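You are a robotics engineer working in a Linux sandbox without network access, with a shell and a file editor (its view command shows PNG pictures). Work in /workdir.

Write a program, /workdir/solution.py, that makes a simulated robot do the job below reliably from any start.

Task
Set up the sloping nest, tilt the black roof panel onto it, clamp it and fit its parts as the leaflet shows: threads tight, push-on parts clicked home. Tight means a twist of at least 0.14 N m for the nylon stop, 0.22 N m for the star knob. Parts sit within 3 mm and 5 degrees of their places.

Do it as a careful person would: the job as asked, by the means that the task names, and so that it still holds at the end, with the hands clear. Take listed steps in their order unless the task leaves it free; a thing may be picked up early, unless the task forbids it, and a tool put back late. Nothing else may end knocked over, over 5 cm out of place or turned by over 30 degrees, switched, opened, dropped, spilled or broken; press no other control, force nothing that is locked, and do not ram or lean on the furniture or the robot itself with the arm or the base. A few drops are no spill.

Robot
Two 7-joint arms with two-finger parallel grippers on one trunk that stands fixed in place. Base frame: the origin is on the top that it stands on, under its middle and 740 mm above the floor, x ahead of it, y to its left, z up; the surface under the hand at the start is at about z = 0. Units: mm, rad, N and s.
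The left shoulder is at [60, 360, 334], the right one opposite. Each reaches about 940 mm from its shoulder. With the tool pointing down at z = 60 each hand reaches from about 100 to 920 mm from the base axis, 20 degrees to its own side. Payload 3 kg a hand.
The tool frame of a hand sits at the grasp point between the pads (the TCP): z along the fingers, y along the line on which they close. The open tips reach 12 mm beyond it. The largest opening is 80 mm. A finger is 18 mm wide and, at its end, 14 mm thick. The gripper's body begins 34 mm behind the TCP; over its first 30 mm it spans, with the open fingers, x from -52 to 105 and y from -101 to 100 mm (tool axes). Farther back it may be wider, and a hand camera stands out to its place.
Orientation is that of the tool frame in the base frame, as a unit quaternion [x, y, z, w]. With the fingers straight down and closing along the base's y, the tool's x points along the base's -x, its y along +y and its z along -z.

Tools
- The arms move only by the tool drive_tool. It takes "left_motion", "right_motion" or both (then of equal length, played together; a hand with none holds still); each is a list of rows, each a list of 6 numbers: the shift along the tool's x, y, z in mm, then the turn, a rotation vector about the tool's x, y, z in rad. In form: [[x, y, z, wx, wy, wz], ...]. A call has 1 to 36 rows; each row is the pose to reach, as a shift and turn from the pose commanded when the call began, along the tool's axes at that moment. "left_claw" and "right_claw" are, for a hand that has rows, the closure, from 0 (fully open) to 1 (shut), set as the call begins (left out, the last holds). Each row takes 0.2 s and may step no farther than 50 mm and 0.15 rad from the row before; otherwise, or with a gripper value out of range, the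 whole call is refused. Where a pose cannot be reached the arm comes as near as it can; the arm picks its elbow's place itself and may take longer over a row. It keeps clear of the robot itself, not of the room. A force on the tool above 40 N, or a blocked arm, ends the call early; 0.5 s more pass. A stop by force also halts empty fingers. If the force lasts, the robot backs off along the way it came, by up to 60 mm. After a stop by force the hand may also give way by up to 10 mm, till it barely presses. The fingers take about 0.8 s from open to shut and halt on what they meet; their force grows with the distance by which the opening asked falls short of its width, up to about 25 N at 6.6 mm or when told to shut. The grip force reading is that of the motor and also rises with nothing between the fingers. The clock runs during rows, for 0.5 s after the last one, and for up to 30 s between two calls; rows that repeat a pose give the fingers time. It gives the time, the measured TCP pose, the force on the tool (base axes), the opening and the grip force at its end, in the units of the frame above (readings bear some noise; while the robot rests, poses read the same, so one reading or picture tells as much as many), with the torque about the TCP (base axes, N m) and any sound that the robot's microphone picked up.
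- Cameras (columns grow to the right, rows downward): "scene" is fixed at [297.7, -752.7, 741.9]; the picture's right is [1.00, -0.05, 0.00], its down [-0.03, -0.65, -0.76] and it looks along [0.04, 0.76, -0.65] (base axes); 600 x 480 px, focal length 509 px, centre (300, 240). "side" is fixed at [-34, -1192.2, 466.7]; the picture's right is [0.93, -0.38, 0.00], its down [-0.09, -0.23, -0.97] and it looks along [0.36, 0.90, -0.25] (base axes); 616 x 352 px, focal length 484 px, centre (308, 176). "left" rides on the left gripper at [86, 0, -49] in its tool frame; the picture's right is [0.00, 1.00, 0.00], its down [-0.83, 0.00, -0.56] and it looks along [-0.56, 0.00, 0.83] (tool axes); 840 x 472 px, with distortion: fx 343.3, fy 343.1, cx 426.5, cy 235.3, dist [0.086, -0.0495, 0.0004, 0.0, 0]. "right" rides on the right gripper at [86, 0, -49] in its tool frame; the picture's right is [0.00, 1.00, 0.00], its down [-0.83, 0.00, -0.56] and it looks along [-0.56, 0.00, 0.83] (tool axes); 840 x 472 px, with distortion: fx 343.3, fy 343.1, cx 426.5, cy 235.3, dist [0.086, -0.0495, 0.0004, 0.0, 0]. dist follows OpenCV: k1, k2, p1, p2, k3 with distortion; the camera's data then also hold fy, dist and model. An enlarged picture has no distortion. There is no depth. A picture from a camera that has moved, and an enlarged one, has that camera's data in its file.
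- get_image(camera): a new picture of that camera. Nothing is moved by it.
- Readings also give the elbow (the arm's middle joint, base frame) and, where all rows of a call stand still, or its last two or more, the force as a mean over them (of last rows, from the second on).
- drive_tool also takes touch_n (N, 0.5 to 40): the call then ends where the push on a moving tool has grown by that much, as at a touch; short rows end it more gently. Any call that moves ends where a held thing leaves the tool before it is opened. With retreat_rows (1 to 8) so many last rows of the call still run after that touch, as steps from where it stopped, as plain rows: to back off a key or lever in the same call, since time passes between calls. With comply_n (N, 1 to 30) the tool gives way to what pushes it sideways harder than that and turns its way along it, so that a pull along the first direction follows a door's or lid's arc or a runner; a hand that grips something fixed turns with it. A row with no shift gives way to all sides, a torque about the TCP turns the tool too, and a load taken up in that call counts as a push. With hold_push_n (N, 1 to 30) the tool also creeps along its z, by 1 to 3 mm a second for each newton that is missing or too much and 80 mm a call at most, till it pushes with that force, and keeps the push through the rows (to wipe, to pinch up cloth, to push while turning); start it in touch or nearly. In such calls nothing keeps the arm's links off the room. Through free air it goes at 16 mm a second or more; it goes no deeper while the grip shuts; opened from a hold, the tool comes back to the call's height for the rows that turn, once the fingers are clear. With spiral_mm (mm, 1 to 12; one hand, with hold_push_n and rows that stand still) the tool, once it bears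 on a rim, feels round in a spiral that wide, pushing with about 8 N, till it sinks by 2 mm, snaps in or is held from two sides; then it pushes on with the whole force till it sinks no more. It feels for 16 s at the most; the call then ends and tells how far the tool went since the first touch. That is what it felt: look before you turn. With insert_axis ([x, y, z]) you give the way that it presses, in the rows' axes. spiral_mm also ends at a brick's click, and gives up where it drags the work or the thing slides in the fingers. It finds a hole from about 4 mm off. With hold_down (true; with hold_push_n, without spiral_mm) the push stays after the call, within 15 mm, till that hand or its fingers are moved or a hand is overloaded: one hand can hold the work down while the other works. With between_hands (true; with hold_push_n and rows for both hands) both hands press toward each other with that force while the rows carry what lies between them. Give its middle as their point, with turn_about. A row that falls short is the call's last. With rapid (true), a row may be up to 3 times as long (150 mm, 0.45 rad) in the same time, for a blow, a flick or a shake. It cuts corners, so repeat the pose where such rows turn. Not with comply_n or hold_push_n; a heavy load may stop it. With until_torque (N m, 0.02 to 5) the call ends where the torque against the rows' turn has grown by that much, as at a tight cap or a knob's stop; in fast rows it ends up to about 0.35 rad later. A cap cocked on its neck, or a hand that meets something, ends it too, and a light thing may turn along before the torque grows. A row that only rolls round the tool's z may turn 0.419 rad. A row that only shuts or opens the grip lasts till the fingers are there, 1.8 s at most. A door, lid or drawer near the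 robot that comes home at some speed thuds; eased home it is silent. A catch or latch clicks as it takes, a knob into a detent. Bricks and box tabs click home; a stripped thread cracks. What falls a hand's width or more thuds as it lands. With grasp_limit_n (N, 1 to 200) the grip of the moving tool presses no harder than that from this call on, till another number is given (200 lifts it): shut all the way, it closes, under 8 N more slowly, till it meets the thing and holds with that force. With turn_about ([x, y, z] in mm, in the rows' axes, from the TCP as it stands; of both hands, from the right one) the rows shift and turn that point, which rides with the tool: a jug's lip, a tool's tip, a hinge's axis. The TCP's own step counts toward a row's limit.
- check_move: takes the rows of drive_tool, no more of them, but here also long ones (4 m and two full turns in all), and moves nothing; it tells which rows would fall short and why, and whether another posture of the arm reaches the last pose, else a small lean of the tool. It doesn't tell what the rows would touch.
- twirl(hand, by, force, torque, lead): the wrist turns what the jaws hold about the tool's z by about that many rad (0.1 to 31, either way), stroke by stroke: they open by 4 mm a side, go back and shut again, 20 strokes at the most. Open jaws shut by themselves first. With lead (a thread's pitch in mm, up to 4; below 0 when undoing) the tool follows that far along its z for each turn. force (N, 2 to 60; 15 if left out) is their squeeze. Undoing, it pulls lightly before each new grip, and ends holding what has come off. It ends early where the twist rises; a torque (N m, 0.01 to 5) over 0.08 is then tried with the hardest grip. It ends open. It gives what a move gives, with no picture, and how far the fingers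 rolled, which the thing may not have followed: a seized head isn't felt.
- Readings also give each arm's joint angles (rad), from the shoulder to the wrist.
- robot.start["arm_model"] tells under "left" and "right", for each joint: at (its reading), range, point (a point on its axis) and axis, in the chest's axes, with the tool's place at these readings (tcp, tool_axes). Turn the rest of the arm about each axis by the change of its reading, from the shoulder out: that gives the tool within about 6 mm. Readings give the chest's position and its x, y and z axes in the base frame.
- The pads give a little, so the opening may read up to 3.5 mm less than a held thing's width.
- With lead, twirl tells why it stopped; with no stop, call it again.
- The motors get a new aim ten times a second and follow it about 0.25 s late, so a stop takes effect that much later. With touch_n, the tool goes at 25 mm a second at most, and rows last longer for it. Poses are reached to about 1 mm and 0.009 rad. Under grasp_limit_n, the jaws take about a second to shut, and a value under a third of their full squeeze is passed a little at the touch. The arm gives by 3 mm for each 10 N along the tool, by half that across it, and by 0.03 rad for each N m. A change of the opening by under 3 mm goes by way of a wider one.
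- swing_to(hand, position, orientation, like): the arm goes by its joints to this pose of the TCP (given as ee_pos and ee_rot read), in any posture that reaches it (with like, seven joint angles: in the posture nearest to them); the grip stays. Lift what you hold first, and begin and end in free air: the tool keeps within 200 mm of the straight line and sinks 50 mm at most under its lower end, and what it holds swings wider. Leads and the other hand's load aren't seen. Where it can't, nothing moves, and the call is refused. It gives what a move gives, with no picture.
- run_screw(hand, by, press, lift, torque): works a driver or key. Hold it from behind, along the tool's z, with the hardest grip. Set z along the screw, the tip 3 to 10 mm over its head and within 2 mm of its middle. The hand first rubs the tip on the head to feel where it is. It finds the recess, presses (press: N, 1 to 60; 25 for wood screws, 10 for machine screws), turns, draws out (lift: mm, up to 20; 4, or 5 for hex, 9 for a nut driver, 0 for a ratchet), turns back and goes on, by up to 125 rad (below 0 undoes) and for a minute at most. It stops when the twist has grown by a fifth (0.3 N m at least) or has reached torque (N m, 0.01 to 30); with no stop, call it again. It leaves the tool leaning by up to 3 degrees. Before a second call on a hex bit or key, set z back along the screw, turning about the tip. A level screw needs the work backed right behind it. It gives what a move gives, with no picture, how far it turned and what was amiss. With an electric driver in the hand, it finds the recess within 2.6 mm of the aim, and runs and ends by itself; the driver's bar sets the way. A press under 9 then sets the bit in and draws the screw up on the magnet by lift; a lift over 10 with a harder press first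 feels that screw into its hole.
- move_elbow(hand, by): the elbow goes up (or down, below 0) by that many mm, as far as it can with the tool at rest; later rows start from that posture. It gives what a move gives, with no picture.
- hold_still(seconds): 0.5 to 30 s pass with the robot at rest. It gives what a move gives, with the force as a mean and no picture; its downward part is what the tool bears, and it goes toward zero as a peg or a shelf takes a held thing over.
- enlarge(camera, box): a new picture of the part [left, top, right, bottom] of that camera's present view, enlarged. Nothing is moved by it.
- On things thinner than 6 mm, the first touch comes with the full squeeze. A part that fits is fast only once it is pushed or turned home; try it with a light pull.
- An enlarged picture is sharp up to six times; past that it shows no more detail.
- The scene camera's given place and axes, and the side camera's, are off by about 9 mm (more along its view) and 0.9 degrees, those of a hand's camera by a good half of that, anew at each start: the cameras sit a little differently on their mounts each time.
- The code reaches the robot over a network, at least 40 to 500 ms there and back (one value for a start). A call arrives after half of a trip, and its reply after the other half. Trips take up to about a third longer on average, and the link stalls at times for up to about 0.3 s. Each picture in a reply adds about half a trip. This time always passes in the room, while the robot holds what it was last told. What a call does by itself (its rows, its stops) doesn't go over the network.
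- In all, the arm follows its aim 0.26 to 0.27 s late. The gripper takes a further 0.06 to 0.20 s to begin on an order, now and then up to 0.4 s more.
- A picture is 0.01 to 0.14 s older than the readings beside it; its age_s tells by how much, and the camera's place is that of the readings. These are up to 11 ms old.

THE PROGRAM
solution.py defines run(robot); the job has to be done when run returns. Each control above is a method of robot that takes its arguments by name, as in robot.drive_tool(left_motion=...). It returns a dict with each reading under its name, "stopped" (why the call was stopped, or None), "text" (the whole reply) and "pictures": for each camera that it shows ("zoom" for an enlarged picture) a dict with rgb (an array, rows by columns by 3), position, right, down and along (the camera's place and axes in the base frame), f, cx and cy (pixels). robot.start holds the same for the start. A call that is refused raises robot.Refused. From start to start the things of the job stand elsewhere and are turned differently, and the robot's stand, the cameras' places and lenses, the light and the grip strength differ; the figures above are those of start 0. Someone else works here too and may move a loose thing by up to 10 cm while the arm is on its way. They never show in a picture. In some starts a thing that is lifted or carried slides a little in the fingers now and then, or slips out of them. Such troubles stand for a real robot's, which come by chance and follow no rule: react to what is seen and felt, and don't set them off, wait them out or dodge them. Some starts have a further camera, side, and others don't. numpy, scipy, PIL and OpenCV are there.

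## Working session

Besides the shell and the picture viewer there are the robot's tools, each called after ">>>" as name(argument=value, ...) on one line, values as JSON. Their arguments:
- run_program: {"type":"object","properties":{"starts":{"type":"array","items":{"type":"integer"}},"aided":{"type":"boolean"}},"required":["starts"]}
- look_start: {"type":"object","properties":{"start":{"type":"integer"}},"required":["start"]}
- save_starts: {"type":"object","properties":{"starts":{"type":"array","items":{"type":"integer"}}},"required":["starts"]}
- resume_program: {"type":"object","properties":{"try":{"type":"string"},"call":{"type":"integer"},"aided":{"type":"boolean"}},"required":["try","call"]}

Start 0 reads:
time_s: 0.0
left_ee_pos: [559.4, 189.5, 380.1]
left_ee_rot: [0.0, 1.0, 0.0, 0.0]
left_contact_force: [-0.6, 0.3, 1.0]
left_wrist_torque: [0.02, 0.0, -0.03]
left_width: 80.2
left_grip_force: 0.0
left_joint angles: [0.246, -0.093, 0.08, 2.051, 0.009, 1.183, 0.323]
left_elbow: [109.1, 341.7, 657.0]
right_ee_pos: [576.4, -267.7, 385.6]
right_ee_rot: [0.0, 1.0, 0.0, 0.0]
right_contact_force: [0.0, -0.3, 0.9]
right_wrist_torque: [0.0, 0.0, -0.01]
right_width: 79.9
right_grip_force: 0.0
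right_joint angles: [0.096, -0.105, 0.079, 2.051, 0.009, 1.196, 0.169]
right_elbow: [104.1, -350.0, 655.8]
chest position: [0.0, 0.1, 333.9]
chest axes: [[1.0, 0.0, 0.0], [0.0, 1.0, 0.0], [0.0, 0.0, 1.0]]
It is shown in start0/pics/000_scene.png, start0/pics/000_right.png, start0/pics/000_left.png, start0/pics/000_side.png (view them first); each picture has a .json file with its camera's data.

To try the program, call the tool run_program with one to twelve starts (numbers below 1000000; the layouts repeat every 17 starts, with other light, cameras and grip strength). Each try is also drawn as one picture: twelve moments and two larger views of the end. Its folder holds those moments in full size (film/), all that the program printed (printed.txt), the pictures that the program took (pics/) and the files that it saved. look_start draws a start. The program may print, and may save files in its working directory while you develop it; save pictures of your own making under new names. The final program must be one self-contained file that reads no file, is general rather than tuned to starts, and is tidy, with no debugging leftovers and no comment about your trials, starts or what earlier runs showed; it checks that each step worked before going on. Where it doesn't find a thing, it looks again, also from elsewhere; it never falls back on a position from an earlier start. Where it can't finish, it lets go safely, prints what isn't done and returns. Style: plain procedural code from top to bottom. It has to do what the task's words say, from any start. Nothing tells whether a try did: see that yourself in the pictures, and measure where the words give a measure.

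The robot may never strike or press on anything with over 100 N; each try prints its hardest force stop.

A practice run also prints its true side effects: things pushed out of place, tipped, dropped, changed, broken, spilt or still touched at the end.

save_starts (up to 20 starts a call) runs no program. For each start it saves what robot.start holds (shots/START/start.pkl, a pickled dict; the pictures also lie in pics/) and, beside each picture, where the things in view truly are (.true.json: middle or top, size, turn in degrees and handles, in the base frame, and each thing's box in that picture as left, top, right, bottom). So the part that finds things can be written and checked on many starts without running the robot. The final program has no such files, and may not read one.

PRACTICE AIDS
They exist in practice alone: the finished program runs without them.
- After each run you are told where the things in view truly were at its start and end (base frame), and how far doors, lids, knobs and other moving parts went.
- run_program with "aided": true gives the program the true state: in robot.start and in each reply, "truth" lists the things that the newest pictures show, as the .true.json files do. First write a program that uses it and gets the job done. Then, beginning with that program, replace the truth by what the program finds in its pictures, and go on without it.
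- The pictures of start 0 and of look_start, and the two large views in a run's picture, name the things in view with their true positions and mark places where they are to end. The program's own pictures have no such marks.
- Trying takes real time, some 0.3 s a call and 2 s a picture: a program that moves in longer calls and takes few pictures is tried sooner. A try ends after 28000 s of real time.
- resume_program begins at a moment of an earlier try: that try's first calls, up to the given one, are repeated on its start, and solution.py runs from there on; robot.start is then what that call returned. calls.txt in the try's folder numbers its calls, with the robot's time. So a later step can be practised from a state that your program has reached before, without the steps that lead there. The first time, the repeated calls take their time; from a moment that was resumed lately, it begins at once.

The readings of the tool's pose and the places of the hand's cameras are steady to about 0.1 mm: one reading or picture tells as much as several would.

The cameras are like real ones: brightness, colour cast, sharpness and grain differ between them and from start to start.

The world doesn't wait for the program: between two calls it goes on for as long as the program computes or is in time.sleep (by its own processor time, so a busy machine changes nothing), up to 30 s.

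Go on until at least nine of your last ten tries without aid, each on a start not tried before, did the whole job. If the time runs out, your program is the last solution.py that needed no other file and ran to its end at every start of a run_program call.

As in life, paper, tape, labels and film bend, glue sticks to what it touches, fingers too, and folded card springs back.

```bash
cd /workdir; ls -laR . | head -100; cat start0/pics/*.json; nproc; free -g
```

```text
.:
total 16
drwxr-xr-x  4 agent agent 4096 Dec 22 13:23 .
drwxr-xr-x 22 root  root  4096 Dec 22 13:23 ..
drwxr-xr-x  2 agent agent 4096 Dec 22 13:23 pics
drwxr-xr-x  3 agent agent 4096 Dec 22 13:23 start0

./pics:
total 8
drwxr-xr-x 2 agent agent 4096 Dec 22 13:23 .
drwxr-xr-x 4 agent agent 4096 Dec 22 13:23 ..

./start0:
total 12
drwxr-xr-x 3 agent agent 4096 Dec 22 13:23 .
drwxr-xr-x 4 agent agent 4096 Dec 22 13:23 ..
drwxr-xr-x 2 agent agent 4096 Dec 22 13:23 pics

./start0/pics:
total 1576
drwxr-xr-x 2 agent agent   4096 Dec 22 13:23 .
drwxr-xr-x 3 agent agent   4096 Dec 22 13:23 ..
-rw-r--r-- 1 agent agent    263 Jan  1  1970 000_left.json
-rw-r--r-- 1 agent agent 450104 Jan  1  1970 000_left.png
-rw-r--r-- 1 agent agent    268 Jan  1  1970 000_right.json
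-rw-r--r-- 1 agent agent 424078 Jan  1  1970 000_right.png
-rw-r--r-- 1 agent agent    195 Jan  1  1970 000_scene.json
-rw-r--r-- 1 agent agent 393515 Jan  1  1970 000_scene.png
-rw-r--r-- 1 agent agent    196 Jan  1  1970 000_side.json
-rw-r--r-- 1 agent agent 312788 Jan  1  1970 000_side.png
{"position": [473.8, 189.6, 429.8], "right": [-0.0007, 1.0, -0.0], "down": [0.8268, 0.0005, 0.5624], "along": [0.5624, 0.0004, -0.8268], "f": 343.3, "cx": 426.5, "cy": 235.3, "fy": 343.1, "dist": [0.086, -0.0495, 0.0004, 0.0, 0], "model": "radial", "age_s": 0.04}{"position": [490.2, -267.6, 434.9], "right": [-0.0007, 1.0, -0.0002], "down": [0.8269, 0.0007, 0.5624], "along": [0.5624, 0.0002, -0.8269], "f": 343.3, "cx": 426.5, "cy": 235.3, "fy": 343.1, "dist": [0.086, -0.0495, 0.0004, 0.0, 0], "model": "radial", "age_s": 0.027}{"position": [297.7, -752.7, 741.9], "right": [0.9987, -0.0504, 0.0], "down": [-0.033, -0.6536, -0.7561], "along": [0.0381, 0.7551, -0.6545], "f": 509.4, "cx": 300.0, "cy": 240.0, "age_s": 0.036}{"position": [-34.0, -1192.2, 466.7], "right": [0.9264, -0.3766, 0.0], "down": [-0.0943, -0.232, -0.9681], "along": [0.3646, 0.8968, -0.2504], "f": 483.6, "cx": 308.0, "cy": 176.0, "age_s": 0.037}2
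               total        used        free      shared  buff/cache   available
Mem:               3           0           3           0           0           3
Swap:              0           0           0
```

View /workdir/start0/pics/000_scene.png

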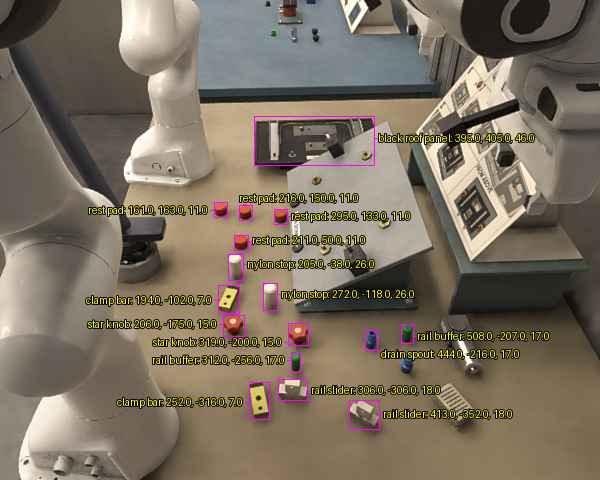

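View /workdir/start0/pics/000_right.png

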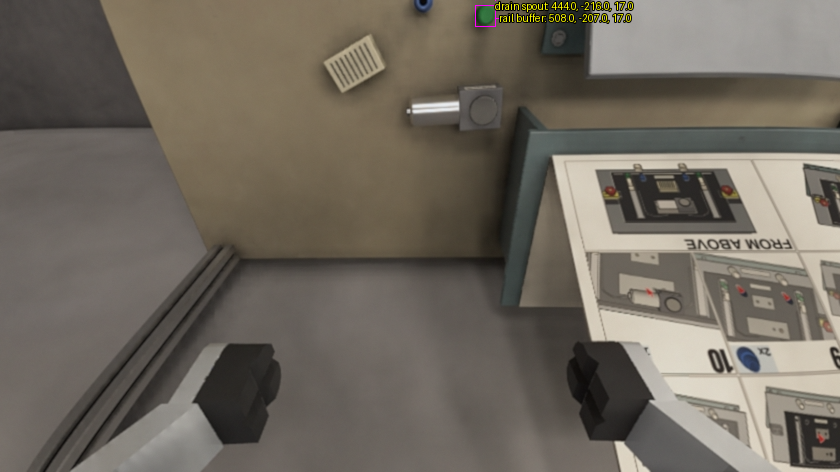

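View /workdir/start0/pics/000_left.png

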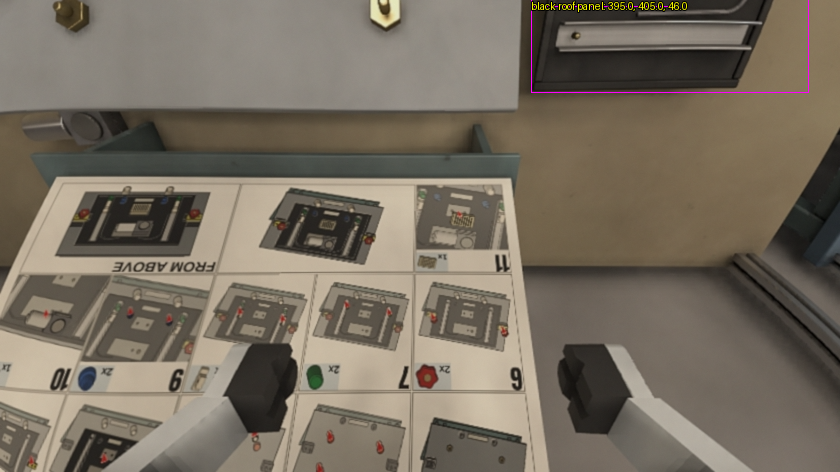

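View /workdir/start0/pics/000_side.png

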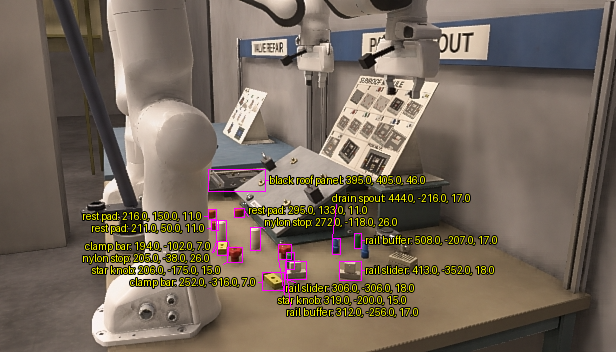

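>>> save_starts(starts=[0,1,2,3,4,5,6,7,8,9,10,11,12,13,14,15,16])

```text
shots/0: start.pkl, pics/000_scene.true.json, pics/000_right.true.json, pics/000_left.true.json, pics/000_side.true.json
shots/1: start.pkl, pics/000_scene.true.json, pics/000_right.true.json, pics/000_left.true.json, pics/000_side.true.json
shots/2: start.pkl, pics/000_scene.true.json, pics/000_right.true.json, pics/000_left.true.json, pics/000_side.true.json
shots/3: start.pkl, pics/000_scene.true.json, pics/000_right.true.json, pics/000_left.true.json, pics/000_side.true.json
shots/4: start.pkl, pics/000_scene.true.json, pics/000_right.true.json, pics/000_left.true.json, pics/000_side.true.json
shots/5: start.pkl, pics/000_scene.true.json, pics/000_right.true.json, pics/000_left.true.json, pics/000_side.true.json
shots/6: start.pkl, pics/000_scene.true.json, pics/000_right.true.json, pics/000_left.true.json, pics/000_side.true.json
shots/7: start.pkl, pics/000_scene.true.json, pics/000_right.true.json, pics/000_left.true.json, pics/000_side.true.json
shots/8: start.pkl, pics/000_scene.true.json, pics/000_right.true.json, pics/000_left.true.json, pics/000_side.true.json
shots/9: start.pkl, pics/000_scene.true.json, pics/000_right.true.json, pics/000_left.true.json, pics/000_side.true.json
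shots/10: start.pkl, pics/000_scene.true.json, pics/000_right.true.json, pics/000_left.true.json, pics/000_side.true.json
shots/11: start.pkl, pics/000_scene.true.json, pics/000_right.true.json, pics/000_left.true.json, pics/000_side.true.json
shots/12: start.pkl, pics/000_scene.true.json, pics/000_right.true.json, pics/000_left.true.json, pics/000_side.true.json
shots/13: start.pkl, pics/000_scene.true.json, pics/000_right.true.json, pics/000_left.true.json, pics/000_side.true.json
shots/14: start.pkl, pics/000_scene.true.json, pics/000_right.true.json, pics/000_left.true.json, pics/000_side.true.json
shots/15: start.pkl, pics/000_scene.true.json, pics/000_right.true.json, pics/000_left.true.json, pics/000_side.true.json
shots/16: start.pkl, pics/000_scene.true.json, pics/000_right.true.json, pics/000_left.true.json, pics/000_side.true.json
```

```bash
cd /workdir; ls -R shots/0 shots/1; cat shots/0/pics/000_scene.true.json; echo; cat shots/0/pics/000_right.true.json; echo; python3 -c "
import pickle
d=pickle.load(open('shots/0/start.pkl','rb'))
for k,v in d.items():
    if k!='pictures': print(k, v)
for k,v in d['pictures'].items(): print(k, {a:(b if a!='rgb' else b.shape) for a,b in v.items()})
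"; python3 -c "import cv2, scipy, numpy, sys; print(cv2.__version__, scipy.__version__, numpy.__version__, sys.version)"; pip list 2>/dev/null
```

```text
shots/0:
pics
start.pkl

shots/0/pics:
000_left.json
000_left.png
000_left.true.json
000_right.json
000_right.png
000_right.true.json
000_scene.json
000_scene.png
000_scene.true.json
000_side.json
000_side.png
000_side.true.json

shots/1:
pics
start.pkl

shots/1/pics:
000_left.json
000_left.png
000_left.true.json
000_right.json
000_right.png
000_right.true.json
000_scene.json
000_scene.png
000_scene.true.json
000_side.json
000_side.png
000_side.true.json
{"time_s": 0.0, "things": [{"name": "black roof panel", "centre": [395.0, 405.0, 46.0], "size": [320.0, 210.0, 21.0], "yaw": 0.0, "tilt": 0, "foot_top_z": [35.0, 56.0], "box": [254, 116, 374, 165]}, {"name": "clamp bar", "centre": [194.0, -102.0, 7.0], "size": [54.0, 22.0, 14.0], "yaw": -106.0, "tilt": 0, "foot_top_z": [0.0, 14.0], "box": [218, 285, 239, 313]}, {"name": "rail slider", "centre": [413.0, -352.0, 18.0], "size": [16.0, 44.0, 36.0], "yaw": -126.0, "tilt": 0, "foot_top_z": [0.0, 36.0], "box": [349, 400, 379, 429]}, {"name": "clamp bar", "centre": [252.0, -316.0, 7.0], "size": [54.0, 22.0, 14.0], "yaw": -80.0, "tilt": 0, "foot_top_z": [0.0, 14.0], "box": [249, 382, 269, 419]}, {"name": "rail slider", "centre": [306.0, -306.0, 18.0], "size": [16.0, 44.0, 36.0], "yaw": -101.0, "tilt": 0, "foot_top_z": [0.0, 36.0], "box": [278, 379, 307, 400]}, {"name": "rest pad", "centre": [161.0, 163.0, 11.0], "size": [28.0, 28.0, 22.0], "yaw": -95.0, "tilt": 0, "foot_top_z": [0.0, 22.0], "box": [214, 202, 227, 217]}, {"name": "rest pad", "centre": [295.0, 133.0, 11.0], "size": [28.0, 28.0, 22.0], "yaw": -78.0, "tilt": 0, "foot_top_z": [0.0, 22.0], "box": [274, 209, 287, 224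]}, {"name": "rest pad", "centre": [216.0, 150.0, 11.0], "size": [28.0, 28.0, 22.0], "yaw": -64.0, "tilt": 0, "foot_top_z": [0.0, 22.0], "box": [239, 205, 252, 220]}, {"name": "rest pad", "centre": [211.0, 50.0, 11.0], "size": [28.0, 28.0, 22.0], "yaw": -63.0, "tilt": 0, "foot_top_z": [0.0, 22.0], "box": [234, 235, 248, 250]}, {"name": "nylon stop", "centre": [205.0, -38.0, 26.0], "size": [24.0, 24.0, 52.0], "yaw": -115.0, "tilt": 0, "foot_top_z": [0.0, 52.0], "box": [228, 254, 243, 280]}, {"name": "nylon stop", "centre": [272.0, -118.0, 26.0], "size": [24.0, 24.0, 52.0], "yaw": -94.0, "tilt": 0, "foot_top_z": [0.0, 52.0], "box": [263, 283, 277, 310]}, {"name": "star knob", "centre": [319.0, -200.0, 15.0], "size": [35.0, 32.0, 29.0], "yaw": -109.0, "tilt": 0, "foot_top_z": [0.0, 29.0], "box": [288, 323, 308, 345]}, {"name": "rail buffer", "centre": [508.0, -207.0, 17.0], "size": [16.0, 16.0, 34.0], "yaw": -67.0, "tilt": 0, "foot_top_z": [0.0, 34.0], "box": [401, 324, 413, 343]}, {"name": "drain spout", "centre": [444.0, -216.0, 17.0], "size": [19.0, 19.0, 34.0], "yaw": -80.0, "tilt": 0, "foot_top_z": [0.0, 34.0], "box": [365, 330, 377, 350]}, {"name": "star knob", "centre": [206.0, -175.0, 15.0], "size": [35.0, 32.0, 29.0], "yaw": -117.0, "tilt": 0, "foot_top_z": [0.0, 29.0], "box": [223, 315, 244, 336]}, {"name": "rail buffer", "centre": [312.0, -256.0, 17.0], "size": [16.0, 16.0, 34.0], "yaw": -61.0, "tilt": 0, "foot_top_z": [0.0, 34.0], "box": [291, 352, 300, 372]}]}
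{"time_s": 0.0, "things": [{"name": "black roof panel", "centre": [395.0, 405.0, 46.0], "size": [320.0, 210.0, 21.0], "yaw": 0.0, "tilt": 0, "foot_top_z": [35.0, 56.0]}, {"name": "clamp bar", "centre": [194.0, -102.0, 7.0], "size": [54.0, 22.0, 14.0], "yaw": -106.0, "tilt": 0, "foot_top_z": [0.0, 14.0]}, {"name": "rail slider", "centre": [413.0, -352.0, 18.0], "size": [16.0, 44.0, 36.0], "yaw": -126.0, "tilt": 0, "foot_top_z": [0.0, 36.0]}, {"name": "clamp bar", "centre": [252.0, -316.0, 7.0], "size": [54.0, 22.0, 14.0], "yaw": -80.0, "tilt": 0, "foot_top_z": [0.0, 14.0]}, {"name": "rail slider", "centre": [306.0, -306.0, 18.0], "size": [16.0, 44.0, 36.0], "yaw": -101.0, "tilt": 0, "foot_top_z": [0.0, 36.0]}, {"name": "rest pad", "centre": [161.0, 163.0, 11.0], "size": [28.0, 28.0, 22.0], "yaw": -95.0, "tilt": 0, "foot_top_z": [0.0, 22.0]}, {"name": "rest pad", "centre": [295.0, 133.0, 11.0], "size": [28.0, 28.0, 22.0], "yaw": -78.0, "tilt": 0, "foot_top_z": [0.0, 22.0]}, {"name": "rest pad", "centre": [216.0, 150.0, 11.0], "size": [28.0, 28.0, 22.0], "yaw": -64.0, "tilt": 0, "foot_top_z": [0.0, 22.0]}, {"name": "rest pad", "centre": [211.0, 50.0, 11.0], "size": [28.0, 28.0, 22.0], "yaw": -63.0, "tilt": 0, "foot_top_z": [0.0, 22.0]}, {"name": "nylon stop", "centre": [205.0, -38.0, 26.0], "size": [24.0, 24.0, 52.0], "yaw": -115.0, "tilt": 0, "foot_top_z": [0.0, 52.0]}, {"name": "nylon stop", "centre": [272.0, -118.0, 26.0], "size": [24.0, 24.0, 52.0], "yaw": -94.0, "tilt": 0, "foot_top_z": [0.0, 52.0]}, {"name": "star knob", "centre": [319.0, -200.0, 15.0], "size": [35.0, 32.0, 29.0], "yaw": -109.0, "tilt": 0, "foot_top_z": [0.0, 29.0]}, {"name": "rail buffer", "centre": [508.0, -207.0, 17.0], "size": [16.0, 16.0, 34.0], "yaw": -67.0, "tilt": 0, "foot_top_z": [0.0, 34.0],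 "box": [475, 5, 495, 26]}, {"name": "drain spout", "centre": [444.0, -216.0, 17.0], "size": [19.0, 19.0, 34.0], "yaw": -80.0, "tilt": 0, "foot_top_z": [0.0, 34.0], "box": [468, -74, 491, -55]}, {"name": "star knob", "centre": [206.0, -175.0, 15.0], "size": [35.0, 32.0, 29.0], "yaw": -117.0, "tilt": 0, "foot_top_z": [0.0, 29.0]}, {"name": "rail buffer", "centre": [312.0, -256.0, 17.0], "size": [16.0, 16.0, 34.0], "yaw": -61.0, "tilt": 0, "foot_top_z": [0.0, 34.0]}]}
stopped None
text time_s: 0.0
left_ee_pos: [559.4, 189.5, 380.1]
left_ee_rot: [0.0, 1.0, 0.0, 0.0]
left_contact_force: [-0.6, 0.3, 1.0]
left_wrist_torque: [0.02, 0.0, -0.03]
left_width: 80.2
left_grip_force: 0.0
left_joint angles: [0.246, -0.093, 0.08, 2.051, 0.009, 1.183, 0.323]
left_elbow: [109.1, 341.7, 657.0]
right_ee_pos: [576.4, -267.7, 385.6]
right_ee_rot: [0.0, 1.0, 0.0, 0.0]
right_contact_force: [0.0, -0.3, 0.9]
right_wrist_torque: [0.0, 0.0, -0.01]
right_width: 79.9
right_grip_force: 0.0
right_joint angles: [0.096, -0.105, 0.079, 2.051, 0.009, 1.196, 0.169]
right_elbow: [104.1, -350.0, 655.8]
chest position: [0.0, 0.1, 333.9]
chest axes: [[1.0, 0.0, 0.0], [0.0, 1.0, 0.0], [0.0, 0.0, 1.0]]
time_s 0.0
left_ee_pos [559.4, 189.5, 380.1]
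left_ee_rot [0.0, 1.0, 0.0, 0.0]
left_contact_force [-0.6, 0.3, 1.0]
left_wrist_torque [0.02, 0.0, -0.03]
left_width 80.2
left_grip_force 0.0
left_joint angles [0.246, -0.093, 0.08, 2.051, 0.009, 1.183, 0.323]
left_elbow [109.1, 341.7, 657.0]
right_ee_pos [576.4, -267.7, 385.6]
right_ee_rot [0.0, 1.0, 0.0, 0.0]
right_contact_force [0.0, -0.3, 0.9]
right_wrist_torque [0.0, 0.0, -0.01]
right_width 79.9
right_grip_force 0.0
right_joint angles [0.096, -0.105, 0.079, 2.051, 0.009, 1.196, 0.169]
right_elbow [104.1, -350.0, 655.8]
chest position [0.0, 0.1, 333.9]
chest axes [[1.0, 0.0, 0.0], [0.0, 1.0, 0.0], [0.0, 0.0, 1.0]]
arm_model {'left': {'at': [0.24574, -0.09198, 0.08063, 2.05076, 0.00803, 1.18246, 0.32306], 'range': [[-2.86234, 2.86234], [-1.72788, 1.72788], [-2.86234, 2.86234], [0.10472, 3.03687], [-2.86234, 2.86234], [-0.57596, 3.12414], [-3.64774, 2.07694]], 'point': [[60.0, 360.0, 0.0], [60.0, 360.0, 0.0], [31.8, 367.1, 314.7], [109.7, 340.7, 322.3], [476.1, 217.3, 253.2], [476.1, 217.3, 253.2], [559.5, 189.4, 146.2]], 'axis': [[0.0, 0.0, -1.0], [0.2433, 0.97, 0.0], [0.0891, -0.0223, -0.9958], [0.3203, 0.9473, 0.0074], [-0.8777, 0.2938, 0.3786], [0.3174, 0.9483, 0.0], [0.0, 0.0, 1.0]], 'slides': [False, False, False, False, False, False, False], 'tcp': [559.5, 189.4, 46.2], 'tool_axes': [[-1.0, -0.0001, 0.0], [-0.0001, 1.0, 0.0], [0.0, 0.0, -1.0]]}, 'right': {'at': [0.09547, -0.10489, 0.07819, 2.05129, 0.00873, 1.19485, 0.16982], 'range': [[-2.86234, 2.86234], [-1.72788, 1.72788], [-2.86234, 2.86234], [0.10472, 3.03687], [-2.86234, 2.86234], [-0.57596, 3.12414], [-3.64774, 2.07694]], 'point': [[60.0, -360.0, 0.0], [60.0, -360.0, 0.0], [27.1, -363.1, 314.3], [107.9, -348.9, 322.9], [489.7, -282.7, 258.7], [489.7, -282.7, 258.7], [576.4, -267.8, 151.7]], 'axis': [[0.0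, 0.0, 1.0], [-0.0952, 0.9955, 0.0], [-0.1041, -0.01, 0.9945], [-0.1723, 0.985, -0.0082], [0.9168, 0.1573, -0.3671], [-0.1691, 0.9856, 0.0], [0.0, 0.0, -1.0]], 'slides': [False, False, False, False, False, False, False], 'tcp': [576.4, -267.8, 51.7], 'tool_axes': [[-1.0, 0.0, 0.0], [0.0, 1.0, 0.0], [0.0, 0.0, -1.0]]}}
scene {'position': array([ 297.7, -752.7,  741.9]), 'right': array([ 0.9987, -0.0504,  0.    ]), 'down': array([-0.033 , -0.6536, -0.7561]), 'along': array([ 0.0381,  0.7551, -0.6545]), 'f': 509.4, 'cx': 300.0, 'cy': 240.0, 'age_s': 0.036, 'rgb': (480, 600, 3)}
right {'position': array([ 490.2, -267.6,  434.9]), 'right': array([-7.e-04,  1.e+00, -2.e-04]), 'down': array([8.269e-01, 7.000e-04, 5.624e-01]), 'along': array([ 5.624e-01,  2.000e-04, -8.269e-01]), 'f': 343.3, 'cx': 426.5, 'cy': 235.3, 'fy': 343.1, 'dist': array([ 0.086 , -0.0495,  0.0004,  0.    ,  0.    ]), 'model': 'radial', 'age_s': 0.027, 'rgb': (472, 840, 3)}
left {'position': array([473.8, 189.6, 429.8]), 'right': array([-7.e-04,  1.e+00, -0.e+00]), 'down': array([8.268e-01, 5.000e-04, 5.624e-01]), 'along': array([ 5.624e-01,  4.000e-04, -8.268e-01]), 'f': 343.3, 'cx': 426.5, 'cy': 235.3, 'fy': 343.1, 'dist': array([ 0.086 , -0.0495,  0.0004,  0.    ,  0.    ]), 'model': 'radial', 'age_s': 0.04, 'rgb': (472, 840, 3)}
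side {'position': array([  -34. , -1192.2,   466.7]), 'right': array([ 0.9264, -0.3766,  0.    ]), 'down': array([-0.0943, -0.232 , -0.9681]), 'along': array([ 0.3646,  0.8968, -0.2504]), 'f': 483.6, 'cx': 308.0, 'cy': 176.0, 'age_s': 0.037, 'rgb': (352, 616, 3)}
4.12.0 1.16.1 2.3.5 3.13.15 (main, Aug  5 2026, 12:25:43) [GCC 15.3.0]
```

```bash
cd /workdir; mkdir -p v; python3 -c "
import pickle,cv2,numpy as np
ims=[]
for s in range(17):
    d=pickle.load(open(f'shots/{s}/start.pkl','rb'))
    print(s, {k:(v['rgb'].shape[:2], round(v['f'])) for k,v in d['pictures'].items()}, d['pictures']['scene']['position'], d['left_ee_pos'], d['right_ee_pos'], d['chest position'], d['left_ee_rot'], d['arm_model']['left']['point'][0])
    im=d['pictures']['scene']['rgb'][:,:,::-1].copy()
    im=cv2.resize(im,(600,480))
    cv2.putText(im,str(s),(10,30),0,1,(0,255,255),2)
    ims.append(im)
ims.append(ims[0]*0)
for k in range(3):
    g=np.vstack([np.hstack(ims[k*6+r*3:k*6+r*3+3]) for r in range(2)])
    cv2.imwrite(f'v/scenes{k}.png',g)
"
python3 -c "
import json
for s in range(17):
    t=json.load(open(f'/workdir/shots/{s}/pics/000_scene.true.json'))['things']
    print(s, '; '.join(f\"{x['name'].split()[-1]} {int(x['centre'][0])},{int(x['centre'][1])},{int(x['yaw'])}\" for x in sorted(t,key=lambda x:x['name'])))
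"
```

```text
0 {'scene': ((480, 600), 509), 'right': ((472, 840), 343), 'left': ((472, 840), 343), 'side': ((352, 616), 484)} [ 297.7 -752.7  741.9] [559.4, 189.5, 380.1] [576.4, -267.7, 385.6] [0.0, 0.1, 333.9] [0.0, 1.0, 0.0, 0.0] [60.0, 360.0, 0.0]
1 {'scene': ((480, 600), 260), 'right': ((472, 840), 343), 'left': ((472, 840), 343), 'side': ((352, 616), 391)} [-97.6  29.1 881.7] [451.4, 332.7, 375.7] [539.8, -25.6, 372.6] [0.0, 0.0, 334.1] [0.0, 1.0, 0.0, 0.0] [60.0, 360.0, 0.0]
2 {'scene': ((480, 600), 659), 'right': ((472, 840), 343), 'left': ((472, 840), 343), 'side': ((352, 616), 484)} [  183.2 -1048.6   932.5] [515.0, 140.8, 324.3] [573.1, -260.8, 404.6] [0.1, -0.1, 334.1] [0.0, 1.0, 0.0, 0.0] [60.0, 360.0, 0.0]
3 {'scene': ((480, 600), 659), 'right': ((472, 840), 343), 'left': ((472, 840), 343), 'side': ((352, 616), 334)} [ 224.1 -941.7  899.8] [481.5, 330.8, 306.8] [503.0, -116.1, 348.2] [0.1, -0.0, 334.1] [0.0, 1.0, 0.0, 0.0] [60.0, 360.0, 0.0]
4 {'scene': ((480, 600), 499), 'right': ((472, 840), 343), 'left': ((472, 840), 343), 'side': ((352, 616), 373)} [ 306.3 -690.1  757.5] [447.7, 253.8, 388.6] [659.5, -189.1, 350.5] [0.1, 0.0, 334.1] [0.0, 1.0, 0.0, 0.0] [60.0, 360.0, 0.0]
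5 {'scene': ((480, 600), 251), 'right': ((472, 840), 343), 'left': ((472, 840), 343), 'side': ((352, 616), 420)} [-88.9   5.1 883.8] [579.1, 124.7, 343.2] [488.3, -309.6, 299.9] [-0.0, -0.0, 333.9] [0.0, 1.0, 0.0, 0.0] [60.0, 360.0, 0.0]
6 {'scene': ((480, 600), 659), 'right': ((472, 840), 343), 'left': ((472, 840), 343), 'side': ((352, 616), 387)} [ 302.8 -993.3  944. ] [570.9, 313.4, 389.2] [568.9, -133.9, 341.5] [0.2, 0.1, 333.8] [0.0, 1.0, 0.0, 0.0] [60.0, 360.0, 0.0]
7 {'scene': ((480, 600), 587), 'right': ((472, 840), 343), 'left': ((472, 840), 343), 'side': ((352, 616), 369)} [ 214.1 -601.5  816.8] [440.9, 345.0, 323.2] [481.1, -64.5, 364.9] [0.0, -0.2, 333.9] [0.0, 1.0, 0.0, 0.0] [60.0, 360.0, 0.0]
8 {'scene': ((480, 600), 616), 'right': ((472, 840), 343), 'left': ((472, 840), 343), 'side': ((352, 616), 467)} [ 282.1 -669.1  815.6] [551.2, 337.8, 353.7] [506.1, -157.2, 331.9] [-0.0, -0.1, 334.0] [0.0, 1.0, 0.0, 0.0] [60.0, 360.0, 0.0]
9 {'scene': ((480, 600), 659), 'right': ((472, 840), 343), 'left': ((472, 840), 343), 'side': ((352, 616), 436)} [  113.5 -1175.7  1407.6] [613.1, 195.0, 346.1] [516.9, -314.4, 318.2] [0.1, 0.0, 334.1] [0.0, 1.0, 0.0, 0.0] [60.0, 360.0, 0.0]
10 {'scene': ((480, 600), 530), 'right': ((472, 840), 343), 'left': ((472, 840), 343), 'side': ((352, 616), 484)} [ 132.6 -646.8  831.9] [619.3, 193.4, 316.7] [534.6, -231.3, 389.1] [-0.0, 0.2, 334.0] [0.0, 1.0, 0.0, 0.0] [60.0, 360.0, 0.0]
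11 {'scene': ((480, 600), 535), 'right': ((472, 840), 343), 'left': ((472, 840), 343), 'side': ((352, 616), 484)} [ 130.3 -683.4  824.1] [624.5, 126.9, 345.4] [500.1, -296.2, 372.7] [-0.0, -0.0, 333.8] [0.0, 1.0, 0.0, 0.0] [60.0, 360.0, 0.0]
12 {'scene': ((480, 600), 553), 'right': ((472, 840), 343), 'left': ((472, 840), 343), 'side': ((352, 616), 484)} [  71.3 -745.4  728.8] [499.2, 208.6, 336.0] [527.6, -271.1, 325.7] [0.1, -0.1, 334.1] [0.0, 1.0, 0.0, 0.0] [60.0, 360.0, 0.0]
13 {'scene': ((480, 600), 653), 'right': ((472, 840), 343), 'left': ((472, 840), 343), 'side': ((352, 616), 452)} [138.6 772.  929.4] [505.6, 186.6, 318.5] [486.9, -234.9, 370.7] [0.0, -0.1, 334.0] [0.0, 1.0, 0.0, 0.0] [60.0, 360.0, 0.0]
14 {'scene': ((480, 600), 491), 'right': ((472, 840), 343), 'left': ((472, 840), 343), 'side': ((352, 616), 382)} [ 303.7 -659.5  714.6] [589.5, 365.8, 335.3] [599.5, -126.6, 345.4] [0.0, -0.2, 333.8] [0.0, 1.0, 0.0, 0.0] [60.0, 360.0, 0.0]
15 {'scene': ((480, 600), 572), 'right': ((472, 840), 343), 'left': ((472, 840), 343), 'side': ((352, 616), 370)} [ 295.  -670.7  818.5] [645.6, 231.8, 385.4] [534.4, -229.8, 357.0] [0.2, 0.0, 334.1] [0.0, 1.0, 0.0, 0.0] [60.0, 360.0, 0.0]
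16 {'scene': ((480, 600), 526), 'right': ((472, 840), 343), 'left': ((472, 840), 343), 'side': ((352, 616), 439)} [ 293.7 -821.   680.9] [640.8, 189.7, 360.2] [551.4, -416.8, 356.2] [-0.0, 0.0, 333.8] [0.0, 1.0, 0.0, 0.0] [60.0, 360.0, 0.0]
0 panel 395,405,0; bar 194,-102,-106; bar 252,-316,-80; spout 444,-216,-80; stop 205,-38,-115; stop 272,-118,-94; buffer 508,-207,-67; buffer 312,-256,-61; slider 413,-352,-126; slider 306,-306,-101; pad 161,163,-95; pad 295,133,-78; pad 216,150,-64; pad 211,50,-63; knob 319,-200,-109; knob 206,-175,-117
1 panel 345,555,0; bar 203,-20,-121; bar 138,-40,-99; spout 456,-17,-93; stop 217,86,-113; stop 118,103,-104; buffer 318,-24,-95; buffer 320,-119,-65; slider 296,-157,-80; slider 351,-264,-94; pad 211,398,-74; pad 220,305,-91; pad 220,224,-84; pad 154,152,-89; knob 269,-56,-74; knob 231,-134,-80
2 panel 395,405,0; bar 187,-177,-100; bar 191,-254,-82; spout 477,-174,-64; stop 254,-36,-57; stop 197,-43,-80; buffer 302,-144,-92; buffer 389,-278,-125; slider 376,-323,-103; slider 298,-379,-101; pad 295,88,-78; pad 267,242,-66; pad 210,144,-81; pad 259,37,-71; knob 220,-98,-68; knob 301,-248,-69
3 panel 395,505,0; bar 295,-50,-106; bar 236,-78,-84; spout 528,-85,-126; stop 184,170,-114; stop 196,35,-124; buffer 383,-90,-63; buffer 403,-180,-57; slider 412,-251,-99; slider 237,-172,-77; pad 174,294,-124; pad 269,257,-123; pad 301,198,-60; pad 298,137,-89; knob 309,-121,-101; knob 298,-183,-106
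4 panel 345,455,0; bar 172,-146,-120; bar 213,-265,-71; spout 436,-205,-126; stop 176,-8,-98; stop 154,-70,-52; buffer 307,-122,-66; buffer 434,-147,-75; slider 370,-251,-92; slider 375,-310,-75; pad 97,185,-75; pad 164,184,-63; pad 239,164,-71; pad 248,77,-122; knob 225,-65,-64; knob 275,-193,-122
5 panel 395,405,0; bar 297,-108,-114; bar 228,-324,-84; spout 452,-208,-70; stop 270,-29,-117; stop 225,-127,-115; buffer 364,-183,-109; buffer 373,-300,-80; slider 345,-355,-104; slider 425,-375,-111; pad 272,195,-80; pad 184,49,-116; pad 267,145,-71; pad 288,61,-110; knob 295,-191,-104; knob 328,-296,-100
6 panel 395,505,0; bar 203,-51,-92; bar 248,-110,-95; spout 400,-151,-121; stop 376,-66,-93; stop 293,75,-92; buffer 405,-104,-105; buffer 329,-128,-60; slider 251,-193,-77; slider 337,-320,-100; pad 285,325,-120; pad 223,274,-80; pad 197,208,-113; pad 226,121,-123; knob 290,-28,-108; knob 334,-178,-70
7 panel 345,555,0; bar 223,-51,-94; bar 110,-98,-94; spout 308,-87,-57; stop 158,96,-61; stop 183,29,-57; buffer 360,-73,-81; buffer 435,-68,-85; slider 332,-187,-96; slider 450,-292,-70; pad 202,413,-83; pad 174,298,-122; pad 238,339,-113; pad 238,182,-57; knob 275,-36,-90; knob 189,-147,-119
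8 panel 395,505,0; bar 270,-103,-115; bar 220,-236,-107; spout 455,-103,-108; stop 199,129,-82; stop 282,-30,-78; buffer 396,-112,-127; buffer 497,-106,-110; slider 351,-227,-99; slider 437,-320,-108; pad 156,244,-124; pad 289,346,-72; pad 303,115,-80; pad 192,182,-85; knob 204,-31,-81; knob 281,-208,-101
9 panel 345,455,0; bar 139,-114,-90; bar 189,-177,-104; spout 407,-119,-82; stop 248,114,-85; stop 131,56,-98; buffer 360,-156,-120; buffer 361,-258,-73; slider 414,-329,-75; slider 444,-392,-79; pad 246,161,-80; pad 204,221,-102; pad 162,117,-110; pad 209,23,-55; knob 238,-108,-98; knob 262,-164,-86
10 panel 345,455,0; bar 197,-188,-89; bar 192,-279,-86; spout 422,-175,-73; stop 164,-20,-63; stop 100,39,-98; buffer 345,-127,-90; buffer 358,-183,-60; slider 393,-289,-59; slider 310,-359,-83; pad 138,176,-70; pad 197,262,-105; pad 218,155,-114; pad 192,76,-60; knob 284,-162,-62; knob 189,-111,-77
11 panel 395,405,0; bar 211,-212,-71; bar 251,-325,-112; spout 337,-210,-104; stop 346,-168,-89; stop 164,-72,-102; buffer 290,-167,-110; buffer 381,-224,-92; slider 427,-308,-92; slider 377,-372,-79; pad 213,193,-93; pad 301,138,-87; pad 284,71,-128; pad 293,-45,-61; knob 289,-217,-85; knob 308,-322,-104
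12 panel 395,455,0; bar 177,-83,-54; bar 212,-210,-91; spout 438,-130,-88; stop 301,101,-121; stop 256,-105,-129; buffer 299,-64,-94; buffer 306,-106,-94; slider 434,-264,-71; slider 412,-384,-62; pad 216,299,-122; pad 295,214,-108; pad 295,7,-95; pad 249,136,-79; knob 339,-179,-119; knob 265,-218,-93
13 panel 395,455,0; bar 293,-59,-75; bar 152,-206,-55; spout 384,-199,-103; stop 262,14,-63; stop 144,37,-95; buffer 277,-143,-111; buffer 317,-121,-113; slider 435,-326,-85; slider 416,-399,-83; pad 259,308,-121; pad 288,223,-71; pad 290,117,-106; pad 220,84,-89; knob 221,-137,-83; knob 269,-218,-115
14 panel 345,555,0; bar 193,-63,-71; bar 76,-54,-83; spout 263,-32,-116; stop 144,179,-80; stop 189,121,-92; buffer 318,-22,-122; buffer 343,-87,-108; slider 295,-167,-63; slider 348,-274,-108; pad 140,253,-107; pad 220,411,-113; pad 211,306,-121; pad 222,237,-82; knob 177,29,-88; knob 251,-91,-124
15 panel 395,455,0; bar 234,-130,-72; bar 201,-259,-87; spout 344,-132,-117; stop 258,-1,-79; stop 179,71,-104; buffer 408,-151,-67; buffer 481,-146,-109; slider 436,-272,-55; slider 373,-353,-71; pad 191,245,-78; pad 252,278,-122; pad 266,142,-111; pad 236,83,-83; knob 297,-154,-88; knob 296,-227,-110
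16 panel 395,405,0; bar 265,-193,-127; bar 241,-282,-80; spout 376,-221,-73; stop 260,-64,-61; stop 190,-112,-122; buffer 378,-184,-80; buffer 392,-259,-95; slider 308,-300,-80; slider 365,-393,-78; pad 291,171,-78; pad 235,164,-60; pad 299,97,-92; pad 226,12,-69; knob 268,-121,-125; knob 330,-217,-95
```

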